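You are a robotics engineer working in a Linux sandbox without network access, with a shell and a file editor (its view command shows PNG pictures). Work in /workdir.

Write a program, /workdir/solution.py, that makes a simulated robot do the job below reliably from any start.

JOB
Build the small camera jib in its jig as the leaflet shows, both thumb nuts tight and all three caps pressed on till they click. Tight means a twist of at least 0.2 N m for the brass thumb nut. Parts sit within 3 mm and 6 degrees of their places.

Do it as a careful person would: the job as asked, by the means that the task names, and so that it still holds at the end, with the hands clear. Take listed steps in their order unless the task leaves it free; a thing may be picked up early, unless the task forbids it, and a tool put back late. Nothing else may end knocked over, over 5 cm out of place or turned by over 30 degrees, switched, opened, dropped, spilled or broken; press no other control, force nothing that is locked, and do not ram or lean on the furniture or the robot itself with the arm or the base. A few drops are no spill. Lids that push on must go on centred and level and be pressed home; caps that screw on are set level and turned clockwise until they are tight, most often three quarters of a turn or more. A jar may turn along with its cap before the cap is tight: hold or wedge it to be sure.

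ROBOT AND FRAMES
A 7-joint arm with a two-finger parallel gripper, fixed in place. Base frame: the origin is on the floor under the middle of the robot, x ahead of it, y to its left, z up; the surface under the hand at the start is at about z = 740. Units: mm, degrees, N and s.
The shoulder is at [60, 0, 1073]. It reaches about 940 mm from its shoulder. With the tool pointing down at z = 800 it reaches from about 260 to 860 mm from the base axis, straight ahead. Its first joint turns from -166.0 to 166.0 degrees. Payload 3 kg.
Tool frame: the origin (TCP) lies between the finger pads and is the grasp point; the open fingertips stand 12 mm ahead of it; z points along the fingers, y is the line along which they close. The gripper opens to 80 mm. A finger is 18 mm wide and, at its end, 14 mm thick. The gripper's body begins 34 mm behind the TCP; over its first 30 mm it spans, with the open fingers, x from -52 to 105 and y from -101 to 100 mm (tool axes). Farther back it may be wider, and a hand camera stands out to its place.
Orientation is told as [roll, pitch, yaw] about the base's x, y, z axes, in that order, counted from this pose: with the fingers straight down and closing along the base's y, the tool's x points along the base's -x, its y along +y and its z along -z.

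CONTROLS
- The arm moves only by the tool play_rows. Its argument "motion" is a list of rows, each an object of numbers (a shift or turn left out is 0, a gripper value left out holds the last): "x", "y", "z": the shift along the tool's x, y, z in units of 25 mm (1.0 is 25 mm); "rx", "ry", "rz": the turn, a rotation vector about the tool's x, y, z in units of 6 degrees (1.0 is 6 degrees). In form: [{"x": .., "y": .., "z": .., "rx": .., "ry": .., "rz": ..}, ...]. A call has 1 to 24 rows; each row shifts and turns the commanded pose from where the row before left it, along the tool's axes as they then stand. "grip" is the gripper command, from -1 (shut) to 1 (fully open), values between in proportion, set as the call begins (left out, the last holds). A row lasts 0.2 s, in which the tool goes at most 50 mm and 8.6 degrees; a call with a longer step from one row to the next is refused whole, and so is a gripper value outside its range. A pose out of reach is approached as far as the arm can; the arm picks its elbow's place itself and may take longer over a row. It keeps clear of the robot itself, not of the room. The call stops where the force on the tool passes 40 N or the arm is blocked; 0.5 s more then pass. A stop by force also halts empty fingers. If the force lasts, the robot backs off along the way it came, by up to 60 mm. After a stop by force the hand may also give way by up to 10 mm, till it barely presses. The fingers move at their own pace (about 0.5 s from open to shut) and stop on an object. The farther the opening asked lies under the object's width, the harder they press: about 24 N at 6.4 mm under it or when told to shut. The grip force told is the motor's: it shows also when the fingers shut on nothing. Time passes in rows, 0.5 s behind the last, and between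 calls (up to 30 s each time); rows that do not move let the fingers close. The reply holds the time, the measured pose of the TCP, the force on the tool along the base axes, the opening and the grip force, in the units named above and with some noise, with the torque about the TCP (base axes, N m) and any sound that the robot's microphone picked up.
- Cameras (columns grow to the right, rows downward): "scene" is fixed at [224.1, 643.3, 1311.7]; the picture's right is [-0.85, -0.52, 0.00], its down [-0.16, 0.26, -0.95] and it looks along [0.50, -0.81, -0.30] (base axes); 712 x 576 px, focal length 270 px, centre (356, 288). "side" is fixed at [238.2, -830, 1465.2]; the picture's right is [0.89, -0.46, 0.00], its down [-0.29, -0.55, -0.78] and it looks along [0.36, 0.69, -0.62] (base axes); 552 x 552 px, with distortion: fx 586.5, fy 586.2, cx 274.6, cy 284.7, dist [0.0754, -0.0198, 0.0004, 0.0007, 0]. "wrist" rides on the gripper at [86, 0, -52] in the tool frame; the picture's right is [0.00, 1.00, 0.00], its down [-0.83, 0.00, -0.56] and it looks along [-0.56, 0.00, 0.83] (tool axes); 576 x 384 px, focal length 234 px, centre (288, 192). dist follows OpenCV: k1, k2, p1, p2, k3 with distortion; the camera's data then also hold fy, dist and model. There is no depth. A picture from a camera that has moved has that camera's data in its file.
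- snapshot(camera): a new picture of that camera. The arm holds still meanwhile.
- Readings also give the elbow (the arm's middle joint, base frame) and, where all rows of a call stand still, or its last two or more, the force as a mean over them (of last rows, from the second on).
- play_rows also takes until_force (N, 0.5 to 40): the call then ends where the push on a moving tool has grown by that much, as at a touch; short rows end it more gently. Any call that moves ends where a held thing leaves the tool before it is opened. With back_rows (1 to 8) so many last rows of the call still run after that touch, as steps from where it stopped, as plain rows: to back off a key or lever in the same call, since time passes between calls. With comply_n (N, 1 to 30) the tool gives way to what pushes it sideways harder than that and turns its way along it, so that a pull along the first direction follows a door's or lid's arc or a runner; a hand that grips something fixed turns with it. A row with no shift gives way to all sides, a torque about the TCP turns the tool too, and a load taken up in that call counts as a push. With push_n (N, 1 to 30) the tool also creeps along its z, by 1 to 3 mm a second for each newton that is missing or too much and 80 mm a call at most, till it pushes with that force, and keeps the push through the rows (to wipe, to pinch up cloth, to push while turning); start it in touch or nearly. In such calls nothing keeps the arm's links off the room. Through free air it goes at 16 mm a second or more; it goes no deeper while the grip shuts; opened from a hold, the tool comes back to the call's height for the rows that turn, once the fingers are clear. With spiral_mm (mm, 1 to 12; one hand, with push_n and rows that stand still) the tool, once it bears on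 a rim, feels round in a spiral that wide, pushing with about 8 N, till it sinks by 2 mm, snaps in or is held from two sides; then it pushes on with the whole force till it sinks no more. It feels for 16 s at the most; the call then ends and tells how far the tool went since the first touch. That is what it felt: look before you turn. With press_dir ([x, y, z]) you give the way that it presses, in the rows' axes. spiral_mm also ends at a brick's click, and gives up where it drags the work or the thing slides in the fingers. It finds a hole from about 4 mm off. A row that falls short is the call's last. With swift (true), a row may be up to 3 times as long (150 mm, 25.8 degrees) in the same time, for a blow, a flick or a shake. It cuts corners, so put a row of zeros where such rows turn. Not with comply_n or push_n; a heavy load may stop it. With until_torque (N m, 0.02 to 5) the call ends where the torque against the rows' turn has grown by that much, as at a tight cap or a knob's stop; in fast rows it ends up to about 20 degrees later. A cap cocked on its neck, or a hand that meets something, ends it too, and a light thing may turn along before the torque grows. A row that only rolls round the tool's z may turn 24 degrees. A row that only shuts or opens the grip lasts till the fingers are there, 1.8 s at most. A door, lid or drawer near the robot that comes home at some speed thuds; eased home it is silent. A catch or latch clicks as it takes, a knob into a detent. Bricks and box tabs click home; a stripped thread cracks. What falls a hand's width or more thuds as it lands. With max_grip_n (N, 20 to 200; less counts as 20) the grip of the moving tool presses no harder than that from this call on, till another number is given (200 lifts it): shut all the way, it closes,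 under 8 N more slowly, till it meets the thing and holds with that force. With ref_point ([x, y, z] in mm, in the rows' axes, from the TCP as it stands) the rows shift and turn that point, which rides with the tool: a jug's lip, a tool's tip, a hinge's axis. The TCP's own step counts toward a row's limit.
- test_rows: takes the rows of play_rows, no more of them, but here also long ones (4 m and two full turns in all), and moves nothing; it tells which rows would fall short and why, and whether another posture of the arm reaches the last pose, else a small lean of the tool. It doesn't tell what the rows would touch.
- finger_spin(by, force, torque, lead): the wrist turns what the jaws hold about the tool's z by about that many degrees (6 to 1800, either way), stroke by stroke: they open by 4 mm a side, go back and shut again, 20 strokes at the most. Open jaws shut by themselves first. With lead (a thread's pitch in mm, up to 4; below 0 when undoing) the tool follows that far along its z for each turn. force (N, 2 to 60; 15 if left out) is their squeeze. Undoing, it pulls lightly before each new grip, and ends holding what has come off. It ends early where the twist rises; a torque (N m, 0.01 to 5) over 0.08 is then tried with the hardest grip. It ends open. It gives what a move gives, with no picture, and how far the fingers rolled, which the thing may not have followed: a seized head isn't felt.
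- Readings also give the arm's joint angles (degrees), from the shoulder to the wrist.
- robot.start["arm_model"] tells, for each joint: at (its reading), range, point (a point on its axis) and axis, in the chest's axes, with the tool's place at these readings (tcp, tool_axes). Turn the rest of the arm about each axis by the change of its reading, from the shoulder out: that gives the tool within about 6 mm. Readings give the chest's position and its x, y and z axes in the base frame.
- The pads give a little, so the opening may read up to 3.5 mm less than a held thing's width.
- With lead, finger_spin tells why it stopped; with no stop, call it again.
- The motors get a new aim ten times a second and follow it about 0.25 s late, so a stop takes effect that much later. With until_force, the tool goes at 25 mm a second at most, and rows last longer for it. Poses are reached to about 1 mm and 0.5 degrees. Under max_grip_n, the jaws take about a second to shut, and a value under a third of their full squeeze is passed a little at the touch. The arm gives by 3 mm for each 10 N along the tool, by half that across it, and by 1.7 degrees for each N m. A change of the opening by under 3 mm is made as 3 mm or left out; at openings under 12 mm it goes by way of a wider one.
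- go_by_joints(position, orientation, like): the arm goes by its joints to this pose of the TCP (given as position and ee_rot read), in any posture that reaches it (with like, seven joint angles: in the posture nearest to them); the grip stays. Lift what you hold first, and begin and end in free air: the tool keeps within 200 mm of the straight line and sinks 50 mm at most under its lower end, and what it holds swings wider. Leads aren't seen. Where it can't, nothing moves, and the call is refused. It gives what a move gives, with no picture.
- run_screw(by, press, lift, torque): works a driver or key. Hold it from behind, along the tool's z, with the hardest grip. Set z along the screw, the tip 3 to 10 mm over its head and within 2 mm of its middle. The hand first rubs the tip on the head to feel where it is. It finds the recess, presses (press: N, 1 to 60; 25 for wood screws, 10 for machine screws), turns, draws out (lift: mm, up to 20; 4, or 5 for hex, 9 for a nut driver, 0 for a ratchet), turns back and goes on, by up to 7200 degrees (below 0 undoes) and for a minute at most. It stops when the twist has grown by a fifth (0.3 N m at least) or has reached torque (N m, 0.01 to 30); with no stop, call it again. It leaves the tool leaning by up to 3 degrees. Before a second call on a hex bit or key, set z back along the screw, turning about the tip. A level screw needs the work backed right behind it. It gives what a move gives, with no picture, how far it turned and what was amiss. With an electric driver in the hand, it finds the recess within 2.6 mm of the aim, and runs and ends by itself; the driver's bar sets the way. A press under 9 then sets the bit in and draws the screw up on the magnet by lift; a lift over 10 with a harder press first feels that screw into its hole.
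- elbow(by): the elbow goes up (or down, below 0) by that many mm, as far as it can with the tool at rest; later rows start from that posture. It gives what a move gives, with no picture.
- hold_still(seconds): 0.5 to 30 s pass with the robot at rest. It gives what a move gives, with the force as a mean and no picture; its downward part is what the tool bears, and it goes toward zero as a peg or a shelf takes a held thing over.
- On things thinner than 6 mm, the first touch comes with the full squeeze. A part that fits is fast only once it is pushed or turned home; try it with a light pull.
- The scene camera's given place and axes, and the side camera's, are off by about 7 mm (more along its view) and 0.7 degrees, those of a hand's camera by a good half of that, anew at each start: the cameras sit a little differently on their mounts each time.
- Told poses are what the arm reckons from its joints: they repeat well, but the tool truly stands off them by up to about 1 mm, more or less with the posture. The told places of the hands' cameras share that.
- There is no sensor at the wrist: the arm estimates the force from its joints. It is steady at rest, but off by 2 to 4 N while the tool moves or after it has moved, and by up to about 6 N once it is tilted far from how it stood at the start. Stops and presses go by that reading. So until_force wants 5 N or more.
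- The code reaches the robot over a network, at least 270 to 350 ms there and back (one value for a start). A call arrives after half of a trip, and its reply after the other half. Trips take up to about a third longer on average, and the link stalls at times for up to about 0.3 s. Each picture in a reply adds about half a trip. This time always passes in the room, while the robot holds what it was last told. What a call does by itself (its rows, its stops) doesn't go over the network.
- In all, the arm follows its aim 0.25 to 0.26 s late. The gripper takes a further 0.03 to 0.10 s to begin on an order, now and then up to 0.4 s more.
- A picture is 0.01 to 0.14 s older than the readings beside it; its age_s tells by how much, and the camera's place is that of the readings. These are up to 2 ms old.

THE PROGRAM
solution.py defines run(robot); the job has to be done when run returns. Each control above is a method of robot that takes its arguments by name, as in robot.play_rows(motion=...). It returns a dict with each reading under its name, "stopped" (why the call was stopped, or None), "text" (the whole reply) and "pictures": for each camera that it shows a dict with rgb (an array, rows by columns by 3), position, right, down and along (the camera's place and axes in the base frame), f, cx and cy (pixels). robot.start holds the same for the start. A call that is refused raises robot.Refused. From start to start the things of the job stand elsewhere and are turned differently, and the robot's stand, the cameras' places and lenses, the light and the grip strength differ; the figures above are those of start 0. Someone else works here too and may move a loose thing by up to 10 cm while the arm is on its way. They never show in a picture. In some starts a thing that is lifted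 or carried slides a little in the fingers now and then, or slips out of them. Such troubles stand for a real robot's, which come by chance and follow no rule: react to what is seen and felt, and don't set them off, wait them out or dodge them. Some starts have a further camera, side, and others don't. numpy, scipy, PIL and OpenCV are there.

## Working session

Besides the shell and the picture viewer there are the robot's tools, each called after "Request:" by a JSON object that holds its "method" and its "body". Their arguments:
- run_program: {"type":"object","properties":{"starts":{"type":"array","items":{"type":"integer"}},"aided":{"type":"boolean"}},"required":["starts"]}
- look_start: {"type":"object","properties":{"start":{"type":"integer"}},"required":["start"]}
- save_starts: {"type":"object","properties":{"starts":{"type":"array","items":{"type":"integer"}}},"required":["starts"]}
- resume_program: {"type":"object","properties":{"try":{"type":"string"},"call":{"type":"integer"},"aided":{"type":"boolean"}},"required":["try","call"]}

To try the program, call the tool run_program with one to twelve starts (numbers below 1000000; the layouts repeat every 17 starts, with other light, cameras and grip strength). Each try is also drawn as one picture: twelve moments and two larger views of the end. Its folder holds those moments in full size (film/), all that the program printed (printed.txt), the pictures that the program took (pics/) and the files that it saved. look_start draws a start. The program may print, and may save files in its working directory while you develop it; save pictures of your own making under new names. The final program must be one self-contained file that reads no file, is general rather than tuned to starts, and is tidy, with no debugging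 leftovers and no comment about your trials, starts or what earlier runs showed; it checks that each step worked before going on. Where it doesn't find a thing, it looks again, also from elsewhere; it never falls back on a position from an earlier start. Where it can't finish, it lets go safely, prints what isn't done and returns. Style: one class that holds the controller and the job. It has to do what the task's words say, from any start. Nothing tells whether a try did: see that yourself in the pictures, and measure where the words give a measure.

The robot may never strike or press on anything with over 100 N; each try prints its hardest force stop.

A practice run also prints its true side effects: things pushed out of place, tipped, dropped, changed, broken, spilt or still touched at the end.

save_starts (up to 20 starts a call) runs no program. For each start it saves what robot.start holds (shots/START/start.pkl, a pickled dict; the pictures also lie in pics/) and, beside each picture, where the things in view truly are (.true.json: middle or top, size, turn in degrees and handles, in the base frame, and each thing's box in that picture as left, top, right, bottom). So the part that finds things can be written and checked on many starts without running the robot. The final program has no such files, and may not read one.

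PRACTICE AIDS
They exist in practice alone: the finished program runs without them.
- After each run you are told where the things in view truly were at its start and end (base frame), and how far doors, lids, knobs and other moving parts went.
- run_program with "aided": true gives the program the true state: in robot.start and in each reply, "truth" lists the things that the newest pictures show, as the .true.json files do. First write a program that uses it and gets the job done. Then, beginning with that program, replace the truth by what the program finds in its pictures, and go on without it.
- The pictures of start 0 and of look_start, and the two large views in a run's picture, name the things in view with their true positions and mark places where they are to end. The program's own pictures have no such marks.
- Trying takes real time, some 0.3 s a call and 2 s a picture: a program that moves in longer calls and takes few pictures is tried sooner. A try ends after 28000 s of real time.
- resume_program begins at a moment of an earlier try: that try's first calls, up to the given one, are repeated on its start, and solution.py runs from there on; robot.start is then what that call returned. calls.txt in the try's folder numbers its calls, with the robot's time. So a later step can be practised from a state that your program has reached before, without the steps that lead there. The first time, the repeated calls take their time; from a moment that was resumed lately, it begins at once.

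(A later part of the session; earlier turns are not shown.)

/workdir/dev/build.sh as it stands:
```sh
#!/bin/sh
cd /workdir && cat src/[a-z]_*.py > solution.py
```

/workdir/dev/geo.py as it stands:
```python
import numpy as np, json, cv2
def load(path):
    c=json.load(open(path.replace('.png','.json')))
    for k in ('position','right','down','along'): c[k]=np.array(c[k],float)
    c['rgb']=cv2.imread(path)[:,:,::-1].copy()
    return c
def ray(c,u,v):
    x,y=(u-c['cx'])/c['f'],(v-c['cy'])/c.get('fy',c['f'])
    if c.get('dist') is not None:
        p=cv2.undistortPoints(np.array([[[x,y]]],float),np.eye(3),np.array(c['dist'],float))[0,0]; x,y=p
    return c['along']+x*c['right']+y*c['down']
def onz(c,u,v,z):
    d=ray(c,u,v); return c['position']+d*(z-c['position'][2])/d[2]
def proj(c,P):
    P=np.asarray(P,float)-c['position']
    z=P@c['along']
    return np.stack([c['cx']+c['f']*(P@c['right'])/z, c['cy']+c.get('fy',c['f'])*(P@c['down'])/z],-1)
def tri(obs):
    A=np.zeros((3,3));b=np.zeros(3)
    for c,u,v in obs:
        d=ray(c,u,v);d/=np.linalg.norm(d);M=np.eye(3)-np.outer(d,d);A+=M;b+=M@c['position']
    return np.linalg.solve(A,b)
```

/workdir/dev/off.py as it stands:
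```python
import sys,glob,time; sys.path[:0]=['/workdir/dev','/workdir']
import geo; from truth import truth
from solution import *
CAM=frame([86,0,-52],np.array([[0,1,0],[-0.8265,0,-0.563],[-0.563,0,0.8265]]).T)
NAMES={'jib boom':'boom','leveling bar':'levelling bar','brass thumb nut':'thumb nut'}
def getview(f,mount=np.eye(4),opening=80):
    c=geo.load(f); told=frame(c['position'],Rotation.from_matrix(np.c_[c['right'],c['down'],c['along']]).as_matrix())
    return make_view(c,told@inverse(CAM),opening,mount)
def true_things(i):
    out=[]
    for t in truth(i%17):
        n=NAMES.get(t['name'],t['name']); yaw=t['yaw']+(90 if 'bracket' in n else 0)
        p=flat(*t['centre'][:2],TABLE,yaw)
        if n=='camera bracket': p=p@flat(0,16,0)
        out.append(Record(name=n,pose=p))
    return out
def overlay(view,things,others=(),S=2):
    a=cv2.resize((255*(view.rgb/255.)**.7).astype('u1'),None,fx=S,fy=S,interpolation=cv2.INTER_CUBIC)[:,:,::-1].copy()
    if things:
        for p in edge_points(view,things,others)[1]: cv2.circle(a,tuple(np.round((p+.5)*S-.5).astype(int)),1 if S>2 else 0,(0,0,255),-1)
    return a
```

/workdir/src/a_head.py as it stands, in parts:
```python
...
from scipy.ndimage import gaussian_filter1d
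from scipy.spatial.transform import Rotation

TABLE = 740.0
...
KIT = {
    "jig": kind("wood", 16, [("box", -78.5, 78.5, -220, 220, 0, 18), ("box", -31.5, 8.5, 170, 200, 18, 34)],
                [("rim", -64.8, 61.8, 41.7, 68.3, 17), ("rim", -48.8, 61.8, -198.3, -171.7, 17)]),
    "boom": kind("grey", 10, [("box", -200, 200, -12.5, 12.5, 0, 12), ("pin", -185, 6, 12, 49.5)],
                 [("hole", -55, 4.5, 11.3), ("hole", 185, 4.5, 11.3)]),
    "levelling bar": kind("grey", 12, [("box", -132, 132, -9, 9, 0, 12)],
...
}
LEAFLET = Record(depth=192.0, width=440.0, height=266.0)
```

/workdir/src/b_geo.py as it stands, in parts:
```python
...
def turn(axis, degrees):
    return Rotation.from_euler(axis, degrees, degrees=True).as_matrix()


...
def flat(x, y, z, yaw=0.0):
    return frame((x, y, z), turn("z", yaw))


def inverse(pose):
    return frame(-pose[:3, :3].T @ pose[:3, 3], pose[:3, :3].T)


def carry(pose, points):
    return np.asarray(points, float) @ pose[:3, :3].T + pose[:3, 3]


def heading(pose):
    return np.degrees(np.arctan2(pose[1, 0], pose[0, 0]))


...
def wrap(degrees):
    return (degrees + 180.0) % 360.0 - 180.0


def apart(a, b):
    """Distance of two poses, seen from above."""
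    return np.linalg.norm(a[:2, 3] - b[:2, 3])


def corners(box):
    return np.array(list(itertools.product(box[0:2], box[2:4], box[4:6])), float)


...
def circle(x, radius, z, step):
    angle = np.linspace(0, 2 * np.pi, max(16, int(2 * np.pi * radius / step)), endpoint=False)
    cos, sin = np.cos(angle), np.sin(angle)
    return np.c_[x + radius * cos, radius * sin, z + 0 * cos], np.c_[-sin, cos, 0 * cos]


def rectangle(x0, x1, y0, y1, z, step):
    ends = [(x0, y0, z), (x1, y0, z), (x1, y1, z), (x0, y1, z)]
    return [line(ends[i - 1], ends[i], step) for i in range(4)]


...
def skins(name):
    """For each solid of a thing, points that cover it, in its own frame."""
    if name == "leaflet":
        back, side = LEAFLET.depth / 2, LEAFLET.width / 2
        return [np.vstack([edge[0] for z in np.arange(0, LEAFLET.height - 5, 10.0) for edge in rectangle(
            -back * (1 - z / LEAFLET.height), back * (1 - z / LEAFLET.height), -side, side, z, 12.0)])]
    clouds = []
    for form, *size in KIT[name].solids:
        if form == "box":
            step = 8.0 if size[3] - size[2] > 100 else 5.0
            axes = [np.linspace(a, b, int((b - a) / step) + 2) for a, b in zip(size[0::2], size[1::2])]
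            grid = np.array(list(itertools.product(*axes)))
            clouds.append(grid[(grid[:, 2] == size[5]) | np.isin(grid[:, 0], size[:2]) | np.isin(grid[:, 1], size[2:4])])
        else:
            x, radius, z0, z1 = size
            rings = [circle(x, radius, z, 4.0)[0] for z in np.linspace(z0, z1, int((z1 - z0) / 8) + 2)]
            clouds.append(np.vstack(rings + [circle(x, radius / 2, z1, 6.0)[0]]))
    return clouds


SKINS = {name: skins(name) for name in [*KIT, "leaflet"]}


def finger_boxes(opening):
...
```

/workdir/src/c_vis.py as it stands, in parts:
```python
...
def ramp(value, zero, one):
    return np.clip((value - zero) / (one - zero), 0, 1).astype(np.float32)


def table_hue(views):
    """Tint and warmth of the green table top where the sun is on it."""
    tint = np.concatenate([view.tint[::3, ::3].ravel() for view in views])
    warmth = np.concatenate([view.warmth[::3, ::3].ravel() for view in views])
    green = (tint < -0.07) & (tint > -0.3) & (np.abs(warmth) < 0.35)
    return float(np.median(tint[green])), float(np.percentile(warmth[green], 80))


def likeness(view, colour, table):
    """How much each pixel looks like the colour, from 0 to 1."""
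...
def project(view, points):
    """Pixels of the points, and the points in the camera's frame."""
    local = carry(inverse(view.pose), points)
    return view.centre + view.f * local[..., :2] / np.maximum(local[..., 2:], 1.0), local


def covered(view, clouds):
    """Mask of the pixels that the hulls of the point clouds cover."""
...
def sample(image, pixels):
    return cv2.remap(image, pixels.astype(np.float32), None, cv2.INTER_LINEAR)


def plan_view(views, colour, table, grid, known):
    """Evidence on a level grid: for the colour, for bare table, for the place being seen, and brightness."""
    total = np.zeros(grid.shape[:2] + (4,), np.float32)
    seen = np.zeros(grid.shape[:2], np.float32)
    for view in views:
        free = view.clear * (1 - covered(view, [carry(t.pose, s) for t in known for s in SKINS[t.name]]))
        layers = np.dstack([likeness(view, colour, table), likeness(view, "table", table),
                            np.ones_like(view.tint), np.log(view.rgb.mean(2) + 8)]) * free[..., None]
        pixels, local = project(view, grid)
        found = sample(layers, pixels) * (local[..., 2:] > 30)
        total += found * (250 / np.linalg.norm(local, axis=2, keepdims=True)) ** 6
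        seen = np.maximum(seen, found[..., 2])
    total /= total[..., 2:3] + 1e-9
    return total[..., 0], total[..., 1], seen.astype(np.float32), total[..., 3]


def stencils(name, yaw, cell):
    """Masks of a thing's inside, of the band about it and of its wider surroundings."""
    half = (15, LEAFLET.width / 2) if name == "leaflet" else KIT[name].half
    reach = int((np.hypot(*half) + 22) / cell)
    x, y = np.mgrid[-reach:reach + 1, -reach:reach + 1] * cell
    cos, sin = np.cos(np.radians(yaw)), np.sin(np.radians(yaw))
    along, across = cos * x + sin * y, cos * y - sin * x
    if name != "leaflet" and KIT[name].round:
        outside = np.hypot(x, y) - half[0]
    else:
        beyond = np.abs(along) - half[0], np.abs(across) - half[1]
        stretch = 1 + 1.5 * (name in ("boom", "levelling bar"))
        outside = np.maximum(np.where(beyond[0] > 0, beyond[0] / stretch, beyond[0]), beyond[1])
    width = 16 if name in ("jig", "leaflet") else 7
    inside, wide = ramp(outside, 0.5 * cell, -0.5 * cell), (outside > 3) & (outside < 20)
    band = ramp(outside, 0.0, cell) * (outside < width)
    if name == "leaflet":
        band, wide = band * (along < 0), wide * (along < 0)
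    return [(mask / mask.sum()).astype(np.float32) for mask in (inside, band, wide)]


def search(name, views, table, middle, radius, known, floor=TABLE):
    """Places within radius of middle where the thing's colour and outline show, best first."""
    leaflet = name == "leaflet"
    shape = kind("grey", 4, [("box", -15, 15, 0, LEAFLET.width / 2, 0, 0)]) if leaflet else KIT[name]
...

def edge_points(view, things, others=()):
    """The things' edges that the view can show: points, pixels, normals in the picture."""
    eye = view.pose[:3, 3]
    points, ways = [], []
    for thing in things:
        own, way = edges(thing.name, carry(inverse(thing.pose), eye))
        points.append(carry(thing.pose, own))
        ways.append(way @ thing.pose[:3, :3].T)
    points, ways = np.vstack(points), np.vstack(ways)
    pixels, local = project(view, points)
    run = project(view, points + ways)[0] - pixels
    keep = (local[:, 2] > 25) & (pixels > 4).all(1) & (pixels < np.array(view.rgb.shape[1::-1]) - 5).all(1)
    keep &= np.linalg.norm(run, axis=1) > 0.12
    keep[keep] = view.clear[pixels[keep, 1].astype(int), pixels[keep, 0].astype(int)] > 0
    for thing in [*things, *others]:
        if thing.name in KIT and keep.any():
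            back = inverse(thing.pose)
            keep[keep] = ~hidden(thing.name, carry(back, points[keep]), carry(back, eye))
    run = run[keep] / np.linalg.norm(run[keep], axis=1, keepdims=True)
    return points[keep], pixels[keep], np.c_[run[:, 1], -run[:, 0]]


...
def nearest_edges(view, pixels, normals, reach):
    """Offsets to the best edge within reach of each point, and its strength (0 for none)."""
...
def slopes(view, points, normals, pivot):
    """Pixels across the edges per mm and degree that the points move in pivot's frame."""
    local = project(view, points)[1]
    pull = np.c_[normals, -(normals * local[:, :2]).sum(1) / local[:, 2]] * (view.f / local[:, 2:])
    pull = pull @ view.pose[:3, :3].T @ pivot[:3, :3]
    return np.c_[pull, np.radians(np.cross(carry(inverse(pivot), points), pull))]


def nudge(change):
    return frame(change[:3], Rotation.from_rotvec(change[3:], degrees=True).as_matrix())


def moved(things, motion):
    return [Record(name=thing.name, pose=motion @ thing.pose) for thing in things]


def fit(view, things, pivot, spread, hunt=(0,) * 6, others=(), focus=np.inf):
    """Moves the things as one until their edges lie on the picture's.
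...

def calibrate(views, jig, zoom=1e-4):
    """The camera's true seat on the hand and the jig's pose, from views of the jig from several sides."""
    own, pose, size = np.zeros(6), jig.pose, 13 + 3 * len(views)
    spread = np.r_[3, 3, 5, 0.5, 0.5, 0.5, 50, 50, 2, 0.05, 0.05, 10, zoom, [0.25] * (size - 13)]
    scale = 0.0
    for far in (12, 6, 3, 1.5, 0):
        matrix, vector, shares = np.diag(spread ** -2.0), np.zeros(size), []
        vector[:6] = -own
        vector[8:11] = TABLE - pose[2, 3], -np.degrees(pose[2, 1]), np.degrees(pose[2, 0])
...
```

View /tmp/m1.png

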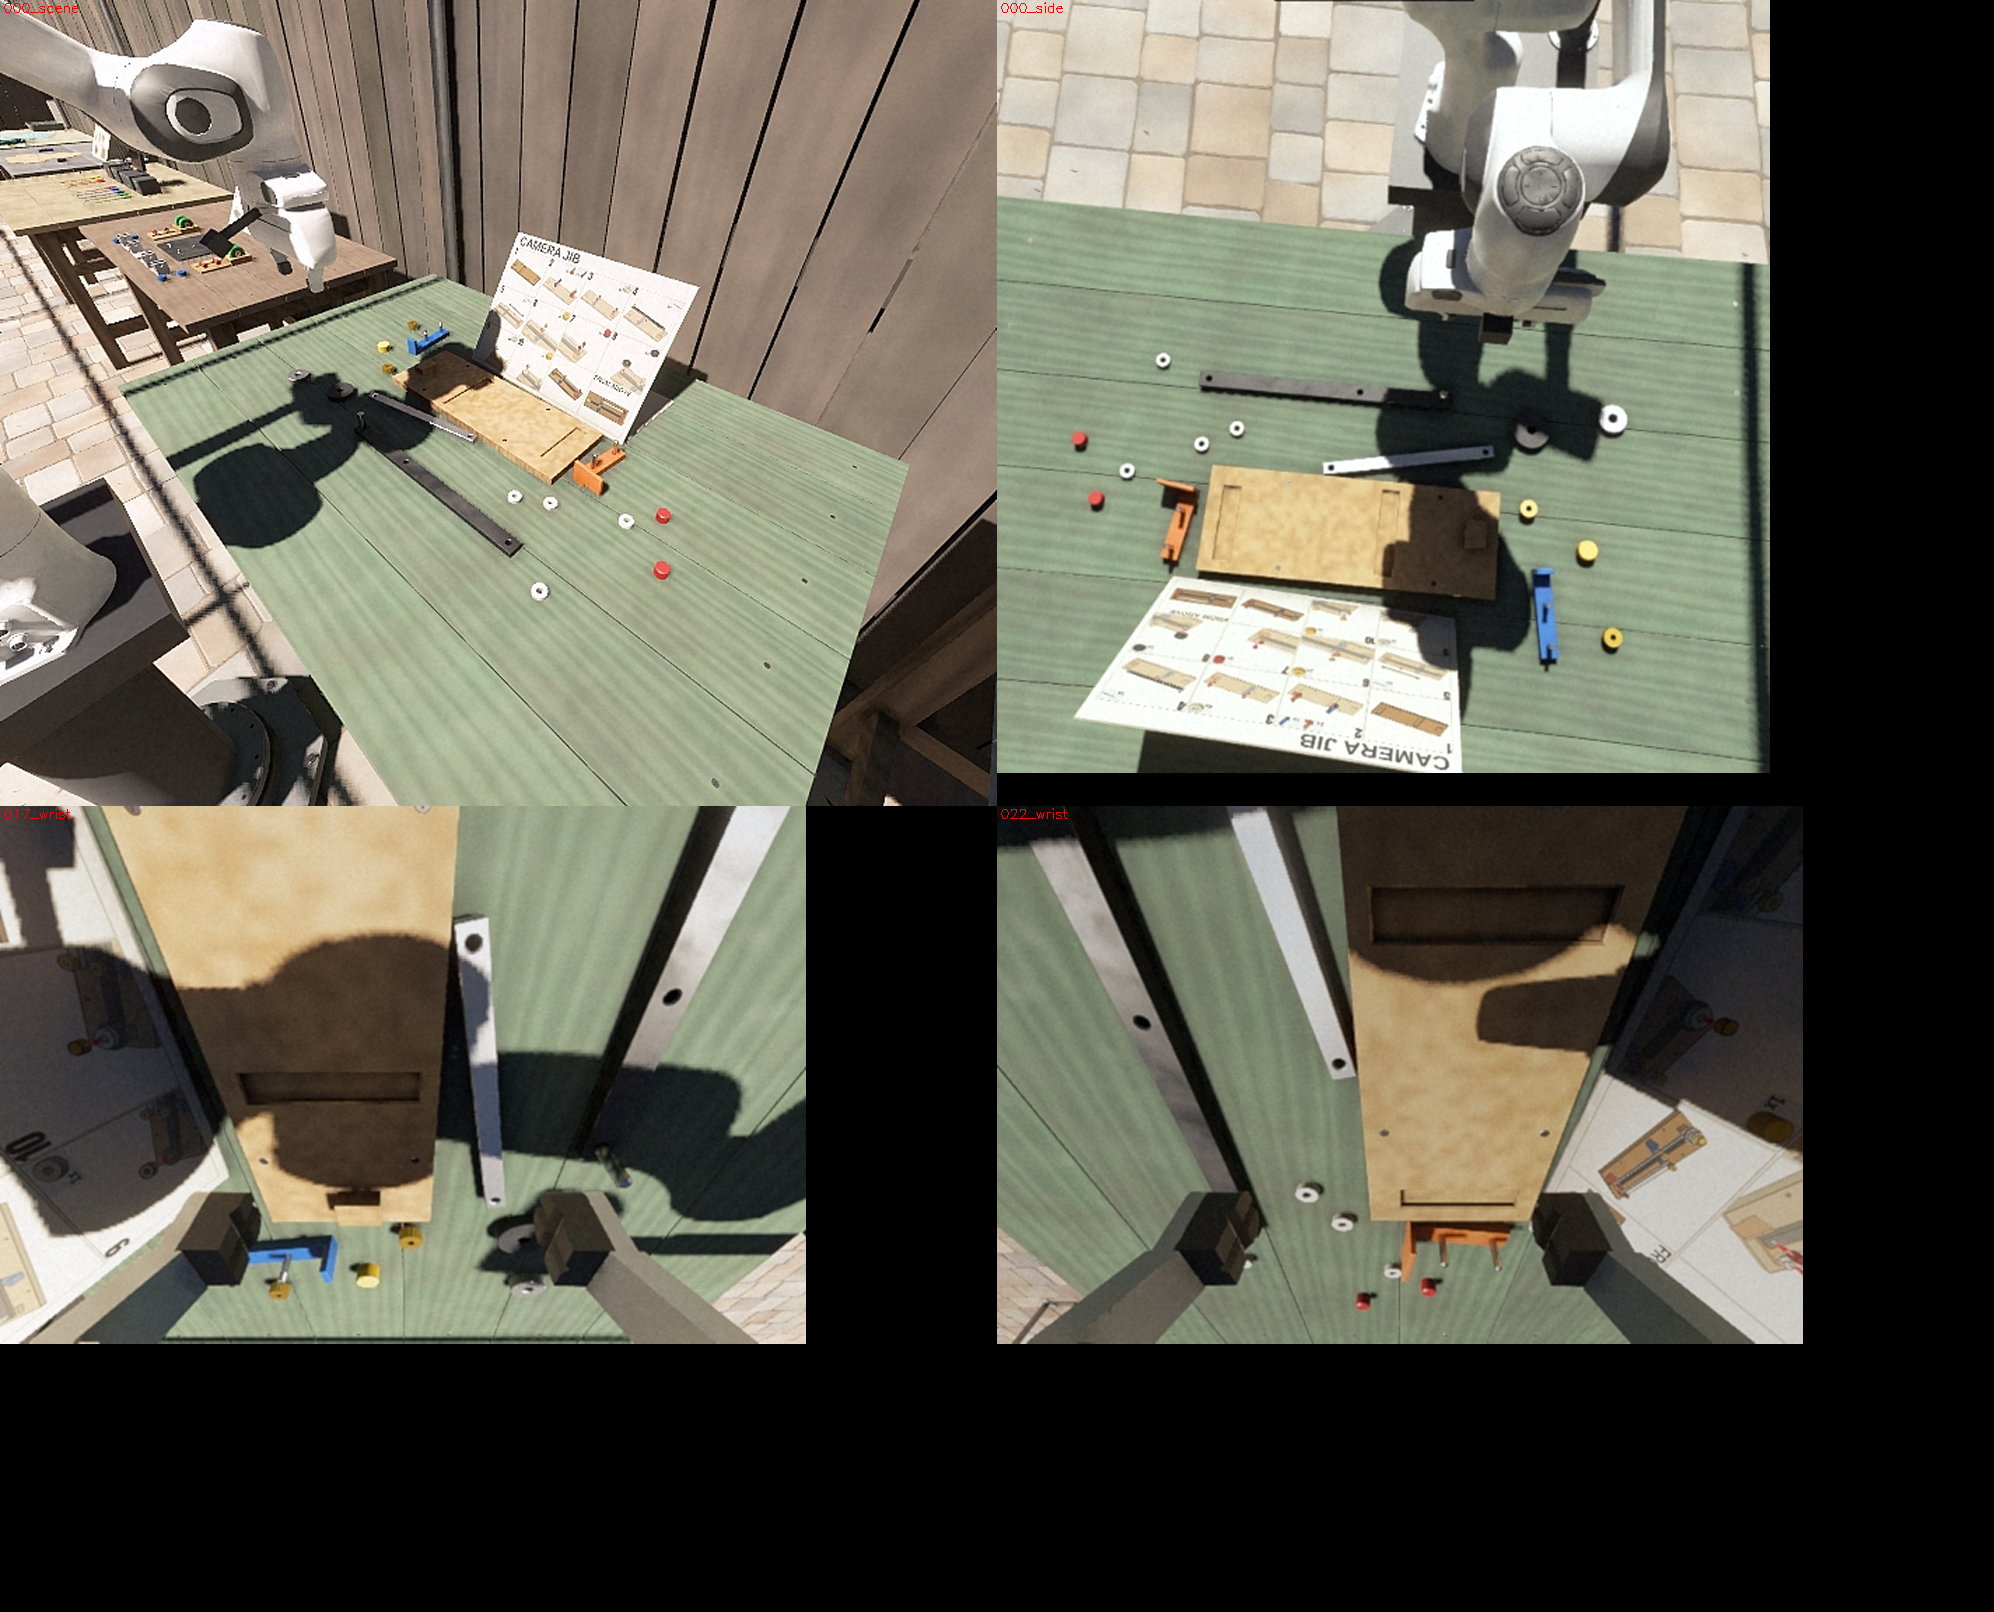

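```bash
cd /workdir && python3 - <<'E'
import sys; sys.path.insert(0,'dev')
import geo, numpy as np
np.set_printoptions(precision=1,suppress=True)
a=geo.load('runs/006_start1/pics/000_scene.png'); b=geo.load('runs/006_start1/pics/000_side.png')
S=1.4
print('top -y',geo.tri([(a,699/S,288/S),(b,78/S,717/S)]))
print('bot -y',geo.tri([(a,623/S,442/S),(b,177/S,577/S)]))
print('bot +y',geo.tri([(a,472/S,362/S),(b,458/S,617/S)]))
print('top +y',geo.tri([(a,521/S,233/S),(b,465/S,776/S)]))
print('back',geo.onz(a,681/S,396/S,740), geo.onz(a,623/S,442/S,740))
E
grep -ri leaf runs/006_start1/printed.txt runs/006_start1/calls.txt | head
```

```text
top -y [ 987.3 -396.   996.1]
bot -y [ 836.1 -387.9  737. ]
bot +y [856.1  39.6 714.5]
top +y [1011.7   29.7  989.4]
back [1037.6 -398.9  740. ] [ 829.8 -386.5  740. ]
```

```bash
cd /workdir && python3 - <<'E'
import re
p='src/a_head.py'; s=open(p).read()
s=s.replace('LEAFLET = Record(depth=192.0, width=440.0, height=266.0)',
 'LEAFLET = Record(half=(15.0, 212.0), depth=192.0, height=262.0, lean=30.0)')
open(p,'w').write(s)
p='src/b_geo.py'; s=open(p).read()
a=s.index('    if name == "leaflet":'); b=s.index('    clouds = []')
s=s[:a]+'''    if name == "leaflet":
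        front, side = -LEAFLET.half[0], LEAFLET.half[1]
        return [np.vstack([edge[0] for z in np.arange(0, LEAFLET.height, 9.0) for edge in rectangle(
            front + z * np.tan(np.radians(LEAFLET.lean)), front + LEAFLET.depth, -side, side, z, 14.0)])]
'''+s[b:]
open(p,'w').write(s)
p='src/c_vis.py'; s=open(p).read()
a=s.index('def plan_view'); b=s.index('def edge_points')
s=s[:a]+'''def plan_view(views, colour, table, grid, known):
    """Evidence on a level grid: for the colour, for bare table, and for the place being seen."""
    total = np.zeros(grid.shape[:2] + (3,), np.float32)
    seen = np.zeros(grid.shape[:2], np.float32)
    for view in views:
        free = view.clear * (1 - covered(view, [carry(t.pose, hull) for t in known for hull in HULLS[t.name]]))
        layers = np.dstack([likeness(view, colour, table), likeness(view, "table", table), np.ones_like(view.tint)])
        pixels, local = project(view, grid)
        found = sample(layers * free[..., None], pixels) * (local[..., 2:] > 30)
        total += found * (250 / np.linalg.norm(local, axis=2, keepdims=True)) ** 6
        seen = np.maximum(seen, found[..., 2])
    total /= total[..., 2:] + 1e-9
    return total[..., 0], total[..., 1], seen.astype(np.float32)


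def stencils(name, rotation, cell, eye):
    """Masks of a thing's outline as eye casts it on the grid, of the band about it and of its surroundings."""
    if name == "leaflet":
        solids = [corners((-LEAFLET.half[0], LEAFLET.half[0], -LEAFLET.half[1], LEAFLET.half[1], 0, 0))]
    else:
        solids = [hull - (0, 0, KIT[name].level) for hull, solid in zip(HULLS[name], KIT[name].solids) if solid[0] != "pin"]
    solids = [hull @ rotation.T for hull in solids]
    shadows = [eye[:2] + (hull[:, :2] - eye[:2]) * eye[2] / (eye[2] - hull[:, 2:]) for hull in solids]
    reach, fine = int((np.abs(np.vstack(shadows)).max() + 22) / cell), 3
    mask = np.zeros((fine * (2 * reach + 1),) * 2, np.uint8)
    for shadow in shadows:
        cv2.fillConvexPoly(mask, cv2.convexHull((((shadow / cell + reach) * fine + 1) * 16).astype(np.int32)), 1, shift=4)
    outside = cv2.distanceTransform(1 - mask, cv2.DIST_L2, 3) * cell / fine
    width = 16 if name in ("jig", "leaflet") else 7
    masks = [mask, (outside > 0) & (outside < width), (outside > 3) & (outside < 20)]
    if name == "leaflet":
        x, y = np.mgrid[:len(mask), :len(mask)][::-1] - len(mask) / 2
        masks[1:] = [one & (x * rotation[0, 0] + y * rotation[1, 0] < 0) for one in masks[1:]]
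    masks = [cv2.resize(one.astype(np.float32), (2 * reach + 1,) * 2, interpolation=cv2.INTER_AREA) for one in masks]
    return [one / one.sum() for one in masks]


def search(name, views, table, middle, radius, known, yaws=None, most=1):
    """Places within radius of middle (and at its height) where the thing's colour and outline show, best first."""
    shape = Record(colour="grey", level=4, round=False, half=LEAFLET.half) if name == "leaflet" else KIT[name]
    cell = 4.0 if name in ("leaflet", "jig") else 1.5 if shape.round else 2.5
    span = int((radius + max(shape.half) + 45) / cell)
    y, x = np.mgrid[-span:span + 1, -span:span + 1] * cell
    centre = np.add(middle, (0, 0, shape.level))
    grid = centre + np.dstack([x, y, 0 * x])
    eye = views[0].pose[:3, 3] - centre if len(views) == 1 else np.array([0, 0, 1e6])
    colour, bare, seen = plan_view(views, shape.colour, table, grid, known)

    def mean(layer, stencil):
        return cv2.filter2D(layer, -1, stencil, borderType=cv2.BORDER_CONSTANT)

    def rate(yaw):
        inside, band, wide = stencils(name, turn("z", yaw), cell, eye)
        fill = mean(colour * seen + 0.3 * (1 - seen), inside)
        spill = mean(colour * seen + 0.1 * (1 - seen), band)
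        setting = ramp(mean(bare * seen + 0.3 * (1 - seen), wide), 0.1, 0.3) if middle[2] < TABLE + 5 else 1
        return (fill - spill) * setting * (np.hypot(x, y) < radius)

    step = min(6.0, np.degrees(1.1 * min(shape.half) / max(shape.half)))
    yaws = [0.0] if shape.round else np.arange(*(yaws or (-90, 90)), step)
    rates = np.array([rate(yaw) for yaw in yaws])
    best, found = rates.max(0), []
    while len(found) < most and best.max() > 0.3:
        at = np.unravel_index(best.argmax(), best.shape)
        yaw, score = yaws[rates[:, at[0], at[1]].argmax()], best[at]
        best = best * (np.hypot(x - x[at], y - y[at]) > 1.5 * max(shape.half))
        if not shape.round and len(found) == 0:
            fine = yaw + np.linspace(-0.6, 0.6, 7) * step
            finer = np.array([rate(one) for one in fine])
            index, *at = np.unravel_index(finer.argmax(), finer.shape)
            yaw, at, score = fine[index], tuple(at), finer.max()
        found.append(Record(name=name, pose=flat(*grid[at][:2], middle[2], yaw), score=float(score)))
    return found


'''+s[b:]
a=s.index('def calibrate')
s=s[:a]+'''def calibrate(views, jig):
    """The camera's true seat on the hand and the jig's pose, from views of the jig from several sides."""
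    own, pose, size = np.zeros(6), jig.pose, 12 + 3 * len(views)
    spread = np.r_[3, 3, 5, 0.5, 0.5, 0.5, 50, 50, 0.3, 0.05, 0.05, 10, [0.25] * (size - 12)]
    for far in (12, 6, 3, 1.5, 0):
        matrix, vector, used = np.diag(spread ** -2.0), np.zeros(size), 0
        vector[:6] = -own
        vector[8:11] = TABLE - pose[2, 3], -np.degrees(pose[2, 1]), np.degrees(pose[2, 0])
        vector /= spread ** 2
        for i, view in enumerate(views):
            view.pose = view.told @ nudge(own)
            jig = Record(name="jig", pose=pose)
            alone = fit(view, [jig], pose, (8, 8, 8, 1, 1, 2), (far, far, 0.75 * far, 0, 0, far / 8))
            if alone.share < 0.5:
                continue
            points, pixels, normals = edge_points(view, moved([jig], alone.motion))
            miss, strength = nearest_edges(view, pixels, normals, 1.5)
            weight = 0.5 * strength / (1 + (miss / 0.5) ** 2)
            points = carry(inverse(alone.motion), points)
            miss = miss + ((pixels - project(view, points)[0]) * normals).sum(1)
            rate = np.zeros((len(points), size))
            rate[:, :6] = -slopes(view, points, normals, view.pose)
            rate[:, 6:12] = slopes(view, points, normals, pose)
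            rate[:, 12 + 3 * i:15 + 3 * i] = rate[:, 6:9]
            matrix += rate.T * weight @ rate
            vector += rate.T * weight @ miss
            used += 1
        step = np.linalg.solve(matrix, vector)
        own, pose = own + step[:6], pose @ nudge(step[6:12])
    return Record(mount=nudge(own), pose=flat(*pose[:2, 3], TABLE, heading(pose)), used=used)


def in_sight(view, thing):
    """The share of the thing that lies in the picture and clear of the fingers."""
    pixels, local = project(view, carry(thing.pose, np.vstack(SKINS[thing.name])))
    return float((sample(view.clear.astype(np.float32), pixels[None])[0] * (local[:, 2] > 30)).mean())


def hole_contrast(view, thing, x=0.0):
    """How much the top of the thing at x differs from the ring about that place."""
    height = KIT[thing.name].height
    middle, ring = (sample(view.rgb, project(view, carry(thing.pose, circle(x, radius, height, 1.0)[0]))[0][None])[0]
                    for radius in (1.8, 7.5))
    return float(np.abs(np.log((middle + 8) / (np.median(ring, axis=0) + 8))).mean())


def confirm(rough, views, table, known, radius):
    """Matches a rough find in the view that shows it best; its score then also tells how well the edges fit."""
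    name, shape, place = rough.name, KIT[rough.name], rough.pose[:3, 3]
    view = max(views, key=lambda one: in_sight(one, rough) ** 6 / np.linalg.norm(one.pose[:3, 3] - place) ** 2
               * (one.pose[2, 3] - place[2]) ** 0.5)
    yaws = (-180, 180) if "bracket" in name else (heading(rough.pose) - 7, heading(rough.pose) + 7)
    found = search(name, [view], table, place, radius, known, yaws)
    if not found:
        return Record(name=name, pose=rough.pose, score=0.0)
    thing = found[0]
    if name == "boom":
        ends = [Record(name=name, pose=thing.pose @ flat(0, 0, 0, yaw)) for yaw in (0, 180)]
        thing.pose = max(ends, key=lambda end: sum(
            max(hole_contrast(view, end, mark[1] + off) for off in range(-6, 7, 2)) for mark in shape.marks[:1])).pose
    slack = (3, 3, 0, 0, 0, 0) if shape.round else (6, 3, 0, 0, 0, 150 / shape.half[0])
    edge = fit(view, [thing], thing.pose, (4, 4, 0, 0, 0, 0 if shape.round else 3), slack, known)
    thing.pose, thing.share, thing.sil = edge.motion @ thing.pose, edge.share, thing.score
    thing.hole = hole_contrast(view, thing)
    thing.score *= edge.share
    return thing
'''
open(p,'w').write(s)
p='src/b_geo.py'; s=open(p).read()
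s=s.replace('''SKINS = {name: skins(name) for name in [*KIT, "leaflet"]}
''','''SKINS = {name: skins(name) for name in [*KIT, "leaflet"]}
HULLS = {name: [cloud[ConvexHull(cloud).vertices] for cloud in clouds] for name, clouds in SKINS.items()}
''')
open(p,'w').write(s)
p='src/a_head.py'; s=open(p).read()
s=s.replace('from scipy.spatial.transform','from scipy.spatial import ConvexHull\nfrom scipy.spatial.transform')
open(p,'w').write(s)
E
dev/build.sh
cat > /tmp/t2.py <<'E'
import sys; sys.path.insert(0,'/workdir/dev')
from off import *
import pickle
np.set_printoptions(precision=1,suppress=True,linewidth=200)
for i in map(int,sys.argv[1:]):
    fs=sorted(glob.glob(f'/workdir/runs/006_start{i}/pics/*wrist.png'))[1:]
    V=[getview(f) for f in fs]; tb=table_hue(V[:6])
    jig=search('jig',V[:6],tb,(650,-100,TABLE),400,[])[0]
    c=calibrate(V[6:]+[V[4]],jig)
    V=[getview(f,c.mount) for f in fs]
    T=true_things(i); known=[Record(name='jig',pose=c.pose)]
    lf=search('leaflet',V,tb,(900,-100,TABLE),250,known,(-45,45))
    print(i,'jig',c.pose[:2,3],c.used,'leaflet',[(l.pose[:2,3],round(heading(l.pose),1),round(l.score,2)) for l in lf])
    known+=lf
    for name in KIT:
        if name=='jig': continue
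        t0=time.time()
        found=search(name,V,tb,(660,-130,TABLE),500,known,most=KIT[name].count+(3 if KIT[name].round else 0))
        found=[confirm(f,V,tb,known,60 if 'bracket' in name else 20) for f in found]
        s=''
        for f in found:
            if f.score==0: continue
            t=min(T,key=lambda t:apart(t.pose,f.pose)); d=apart(t.pose,f.pose)
            q=f'{f.sil:.2f}*{f.share:.2f} h{f.hole:.2f}'
            if d<15: s+=f' [{q} {"OK" if t.name==name else t.name} {d:.1f}'+(f' {wrap(heading(f.pose)-heading(t.pose)):.1f}' if not KIT[name].round else '')+']'
            else: s+=f' [{q} ?{f.pose[:2,3]}]'
        if not KIT[name].round: known+=found
        print('  ',name,round(time.time()-t0,1),s)
E
python3 /tmp/t2.py 1 4 7
```

```text
1 jig [ 750.  -129.6] 6 leaflet [(array([ 860., -180.]), np.float64(-1.3), 0.72)]
   boom 2.3  [0.90*0.84 h0.03 OK 0.9 0.2]
   levelling bar 2.4  [0.80*0.80 h0.01 OK 1.1 -0.4]
   mast bracket 1.6  [0.75*0.77 h0.84 OK 1.0 0.0]
   camera bracket 1.6  [0.71*0.73 h0.56 OK 0.8 0.1]
   large counterweight 0.7  [0.90*0.70 h0.95 OK 1.2] [0.62*0.34 h0.12 small counterweight 6.9] [0.43*0.50 h0.07 ?[258.1 171.1]] [0.37*0.31 h0.01 ?[ 228.7 -269.4]]
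   small counterweight 0.6  [0.85*0.90 h0.42 OK 0.7] [0.45*0.56 h0.06 ?[259.5 165.1]] [0.39*0.14 h0.12 ?[ 234.1 -261.7]] [0.46*0.41 h0.71 large counterweight 4.6]
   post cap 0.6  [0.89*0.49 h0.98 thumb nut 0.5] [0.87*0.48 h0.46 thumb nut 2.7] [0.73*0.96 h0.01 OK 0.8]
   thumb nut 0.6  [0.84*0.83 h1.18 OK 0.9] [0.85*0.83 h0.48 OK 1.4] [0.55*0.52 h0.01 post cap 2.2] [0.85*0.83 h0.48 OK 1.4] [0.57*0.52 h0.01 post cap 2.1]
   pin cap 0.6  [0.86*0.87 h0.04 OK 0.9] [0.87*0.84 h0.04 OK 1.4] [0.86*0.84 h0.04 OK 1.4] [0.87*0.92 h0.04 OK 0.9] [0.62*0.48 h0.15 ?[ 752.3 -356.6]]
   spacer 0.7  [0.87*0.88 h1.28 OK 0.5] [0.87*0.86 h0.86 OK 0.8] [0.88*0.87 h0.42 OK 0.6] [0.85*0.85 h0.67 OK 0.8] [0.43*0.25 h0.01 ?[ 239.5 -242.8]] [0.42*0.46 h0.09 ?[ 824.4 -368.9]] [0.39*0.52 h0.02 ?[261.2 155. ]]
4 jig [ 749.3 -130.1] 6 leaflet [(array([904., -36.]), np.float64(3.2), 0.78)]
   boom 2.4  [0.78*0.71 h0.07 OK 0.3 0.3]
   levelling bar 2.3  [0.70*0.87 h0.01 OK 0.7 -180.0]
   mast bracket 1.7  [0.76*0.80 h0.36 OK 0.5 0.1]
   camera bracket 1.7  [0.79*0.71 h0.14 OK 1.2 -0.1]
   large counterweight 0.7  [0.68*0.54 h0.07 small counterweight 7.6] [0.88*0.85 h1.29 OK 0.5] [0.43*0.42 h0.03 ?[255.6 163.2]] [0.37*0.29 h0.18 ?[ 227.6 -271.8]]
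   small counterweight 0.6  [0.78*0.71 h1.98 OK 0.3] [0.47*0.50 h0.09 ?[257.1 156.8]] [0.39*0.28 h0.07 ?[ 232.8 -257.4]]
   post cap 0.6  [0.87*0.50 h0.62 thumb nut 4.1] [0.84*0.90 h0.01 OK 1.1] [0.88*0.51 h0.53 thumb nut 2.9]
   thumb nut 0.7  [0.70*0.67 h0.01 post cap 0.6] [0.81*0.70 h1.12 OK 0.5] [0.79*0.65 h0.62 OK 0.4] [0.82*0.65 h0.62 OK 0.4]
   pin cap 0.6  [0.84*0.79 h0.06 OK 1.7] [0.84*0.79 h0.06 OK 1.7] [0.82*0.90 h0.04 OK 1.5]
   spacer 0.7  [0.84*0.76 h0.88 OK 1.0] [0.80*0.77 h1.30 OK 1.6] [0.83*0.79 h0.54 OK 0.8] [0.77*0.87 h1.49 OK 2.0] [0.43*0.26 h0.01 ?[ 239.1 -244.8]] [0.47*0.29 h0.01 ?[258.7 146.4]] [0.52*0.37 h0.05 ?[ 660.3 -121.3]]
7 jig [ 749.5 -130. ] 6 leaflet [(array([900., -96.]), np.float64(13.9), 0.83)]
   boom 2.3  [0.87*0.89 h0.01 OK 0.4 -0.5]
   levelling bar 2.2  [0.80*0.73 h0.01 OK 0.7 -0.3]
   mast bracket 1.7  [0.77*0.75 h0.18 OK 0.7 0.3]
   camera bracket 1.6  [0.50*0.85 h0.55 OK 0.5 0.1]
   large counterweight 0.7  [0.87*0.95 h0.49 OK 0.6] [0.53*0.42 h0.92 small counterweight 7.9] [0.37*0.27 h0.09 ?[ 228.3 -275. ]] [0.35*0.45 h0.03 ?[253.3 189.5]]
   small counterweight 0.7  [0.82*0.75 h1.60 OK 0.6] [0.39*0.27 h0.05 ?[ 233.2 -259.8]] [0.47*0.40 h0.18 large counterweight 5.9] [0.37*0.44 h0.01 ?[253.1 182.6]]
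   post cap 0.6  [0.75*0.62 h1.38 thumb nut 0.6] [0.90*0.96 h0.01 OK 0.6] [0.87*0.54 h0.33 thumb nut 2.0]
   thumb nut 0.6  [0.84*0.74 h1.69 OK 0.9] [0.77*0.51 h0.02 post cap 1.1] [0.85*0.85 h0.55 OK 0.6] [0.85*0.85 h0.55 OK 0.6]
   pin cap 0.6  [0.88*0.87 h0.02 OK 0.8] [0.87*0.94 h0.02 OK 0.8] [0.88*0.94 h0.02 OK 0.8]
   spacer 0.6  [0.87*0.90 h1.01 OK 1.3] [0.86*0.85 h0.60 OK 1.8] [0.87*0.81 h0.76 OK 0.8] [0.84*0.84 h0.38 OK 0.9] [0.48*0.32 h0.04 ?[ 768.3 -360.4]] [0.43*0.33 h0.04 ?[ 242.1 -241.4]] [0.41*0.39 h0.06 ?[243.3 163.2]]
```

```bash
cd /workdir && python3 - <<'E'
import pickle,numpy as np
for i in (0,3,7,12,16):
    s=pickle.load(open(f'shots/{i}/start.pkl','rb'))
    if i==0:
        print({k:(v if k not in('pictures','text','truth') else '...') for k,v in s.items()})
    print(i,s['position'],s['ee_rot'],[ (k,v) for k,v in s.items() if 'chest' in k], s['arm_model']['joints'][1]['point'] if 'joints' in s['arm_model'] else '')
E
```

```text
{'stopped': None, 'text': '...', 'time_s': 0.0, 'position': [431.2, 9.1, 1072.9], 'ee_rot': [0.0, -0.1, 0.0], 'ft_force': [0.0, 0.0, 0.0], 'torque': [0.0, 0.0, 0.0], 'grip_width': 79.9, 'grip_force': 0.0, 'joint angles': [0.5, -31.6, 0.8, 149.3, 0.5, 62.2, 1.0], 'elbow': [-35.1, 0.1, 1384.9], 'chest position': [0.0, 0.1, 1073.0], 'chest axes': [[1.0, 0.0, 0.0], [0.0, 1.0, 0.0], [0.0, 0.0, 1.0]], 'pictures': '...', 'arm_model': {'at': [0.54, -31.61, 0.81, 149.32, 0.48, 62.22, 0.97], 'range': [[-164.0, 164.0], [-99.0, 99.0], [-164.0, 164.0], [6.0, 174.0], [-164.0, 164.0], [-33.0, 179.0], [-209.0, 119.0]], 'point': [[60.0, 0.0, 0.0], [60.0, 0.0, 0.0], [-105.6, -1.6, 269.1], [-35.4, 0.3, 312.4], [342.9, 7.6, 206.8], [342.9, 7.6, 206.8], [431.0, 9.2, 100.0]], 'axis': [[0.0, 0.0, 1.0], [-0.0095, 1.0, 0.0], [-0.5241, -0.005, 0.8516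], [-0.0215, 0.9997, -0.0074], [0.8852, 0.0156, -0.465], [-0.0176, 0.9998, 0.0001], [0.0013, 0.0001, -1.0]], 'slides': [False, False, False, False, False, False, False], 'tcp': [431.1, 9.2, 0.0], 'tool_axes': [[-1.0, -0.0007, -0.0013], [-0.0007, 1.0, 0.0001], [0.0013, 0.0001, -1.0]]}}
0 [431.2, 9.1, 1072.9] [0.0, -0.1, 0.0] [('chest position', [0.0, 0.1, 1073.0]), ('chest axes', [[1.0, 0.0, 0.0], [0.0, 1.0, 0.0], [0.0, 0.0, 1.0]])] 
3 [417.4, 9.1, 1008.2] [-0.1, -0.2, 0.1] [('chest position', [0.1, 0.0, 1072.8]), ('chest axes', [[1.0, 0.0, 0.0], [0.0, 1.0, 0.0], [0.0, 0.0, 1.0]])] 
7 [420.0, -2.0, 1077.7] [0.0, 0.1, 0.0] [('chest position', [-0.0, 0.2, 1073.0]), ('chest axes', [[1.0, 0.0, 0.0], [0.0, 1.0, 0.0], [0.0, 0.0, 1.0]])] 
12 [483.5, -49.4, 1041.0] [0.0, 0.0, 0.0] [('chest position', [-0.0, 0.2, 1073.0]), ('chest axes', [[1.0, -0.0004, 0.0], [0.0004, 1.0, 0.0], [0.0, 0.0, 1.0]])] 
16 [553.2, -28.1, 1050.6] [0.0, 0.1, 0.1] [('chest position', [-0.1, 0.0, 1073.0]), ('chest axes', [[1.0, 0.0, 0.0], [0.0, 1.0, 0.0], [0.0, 0.0, 1.0]])] 
```

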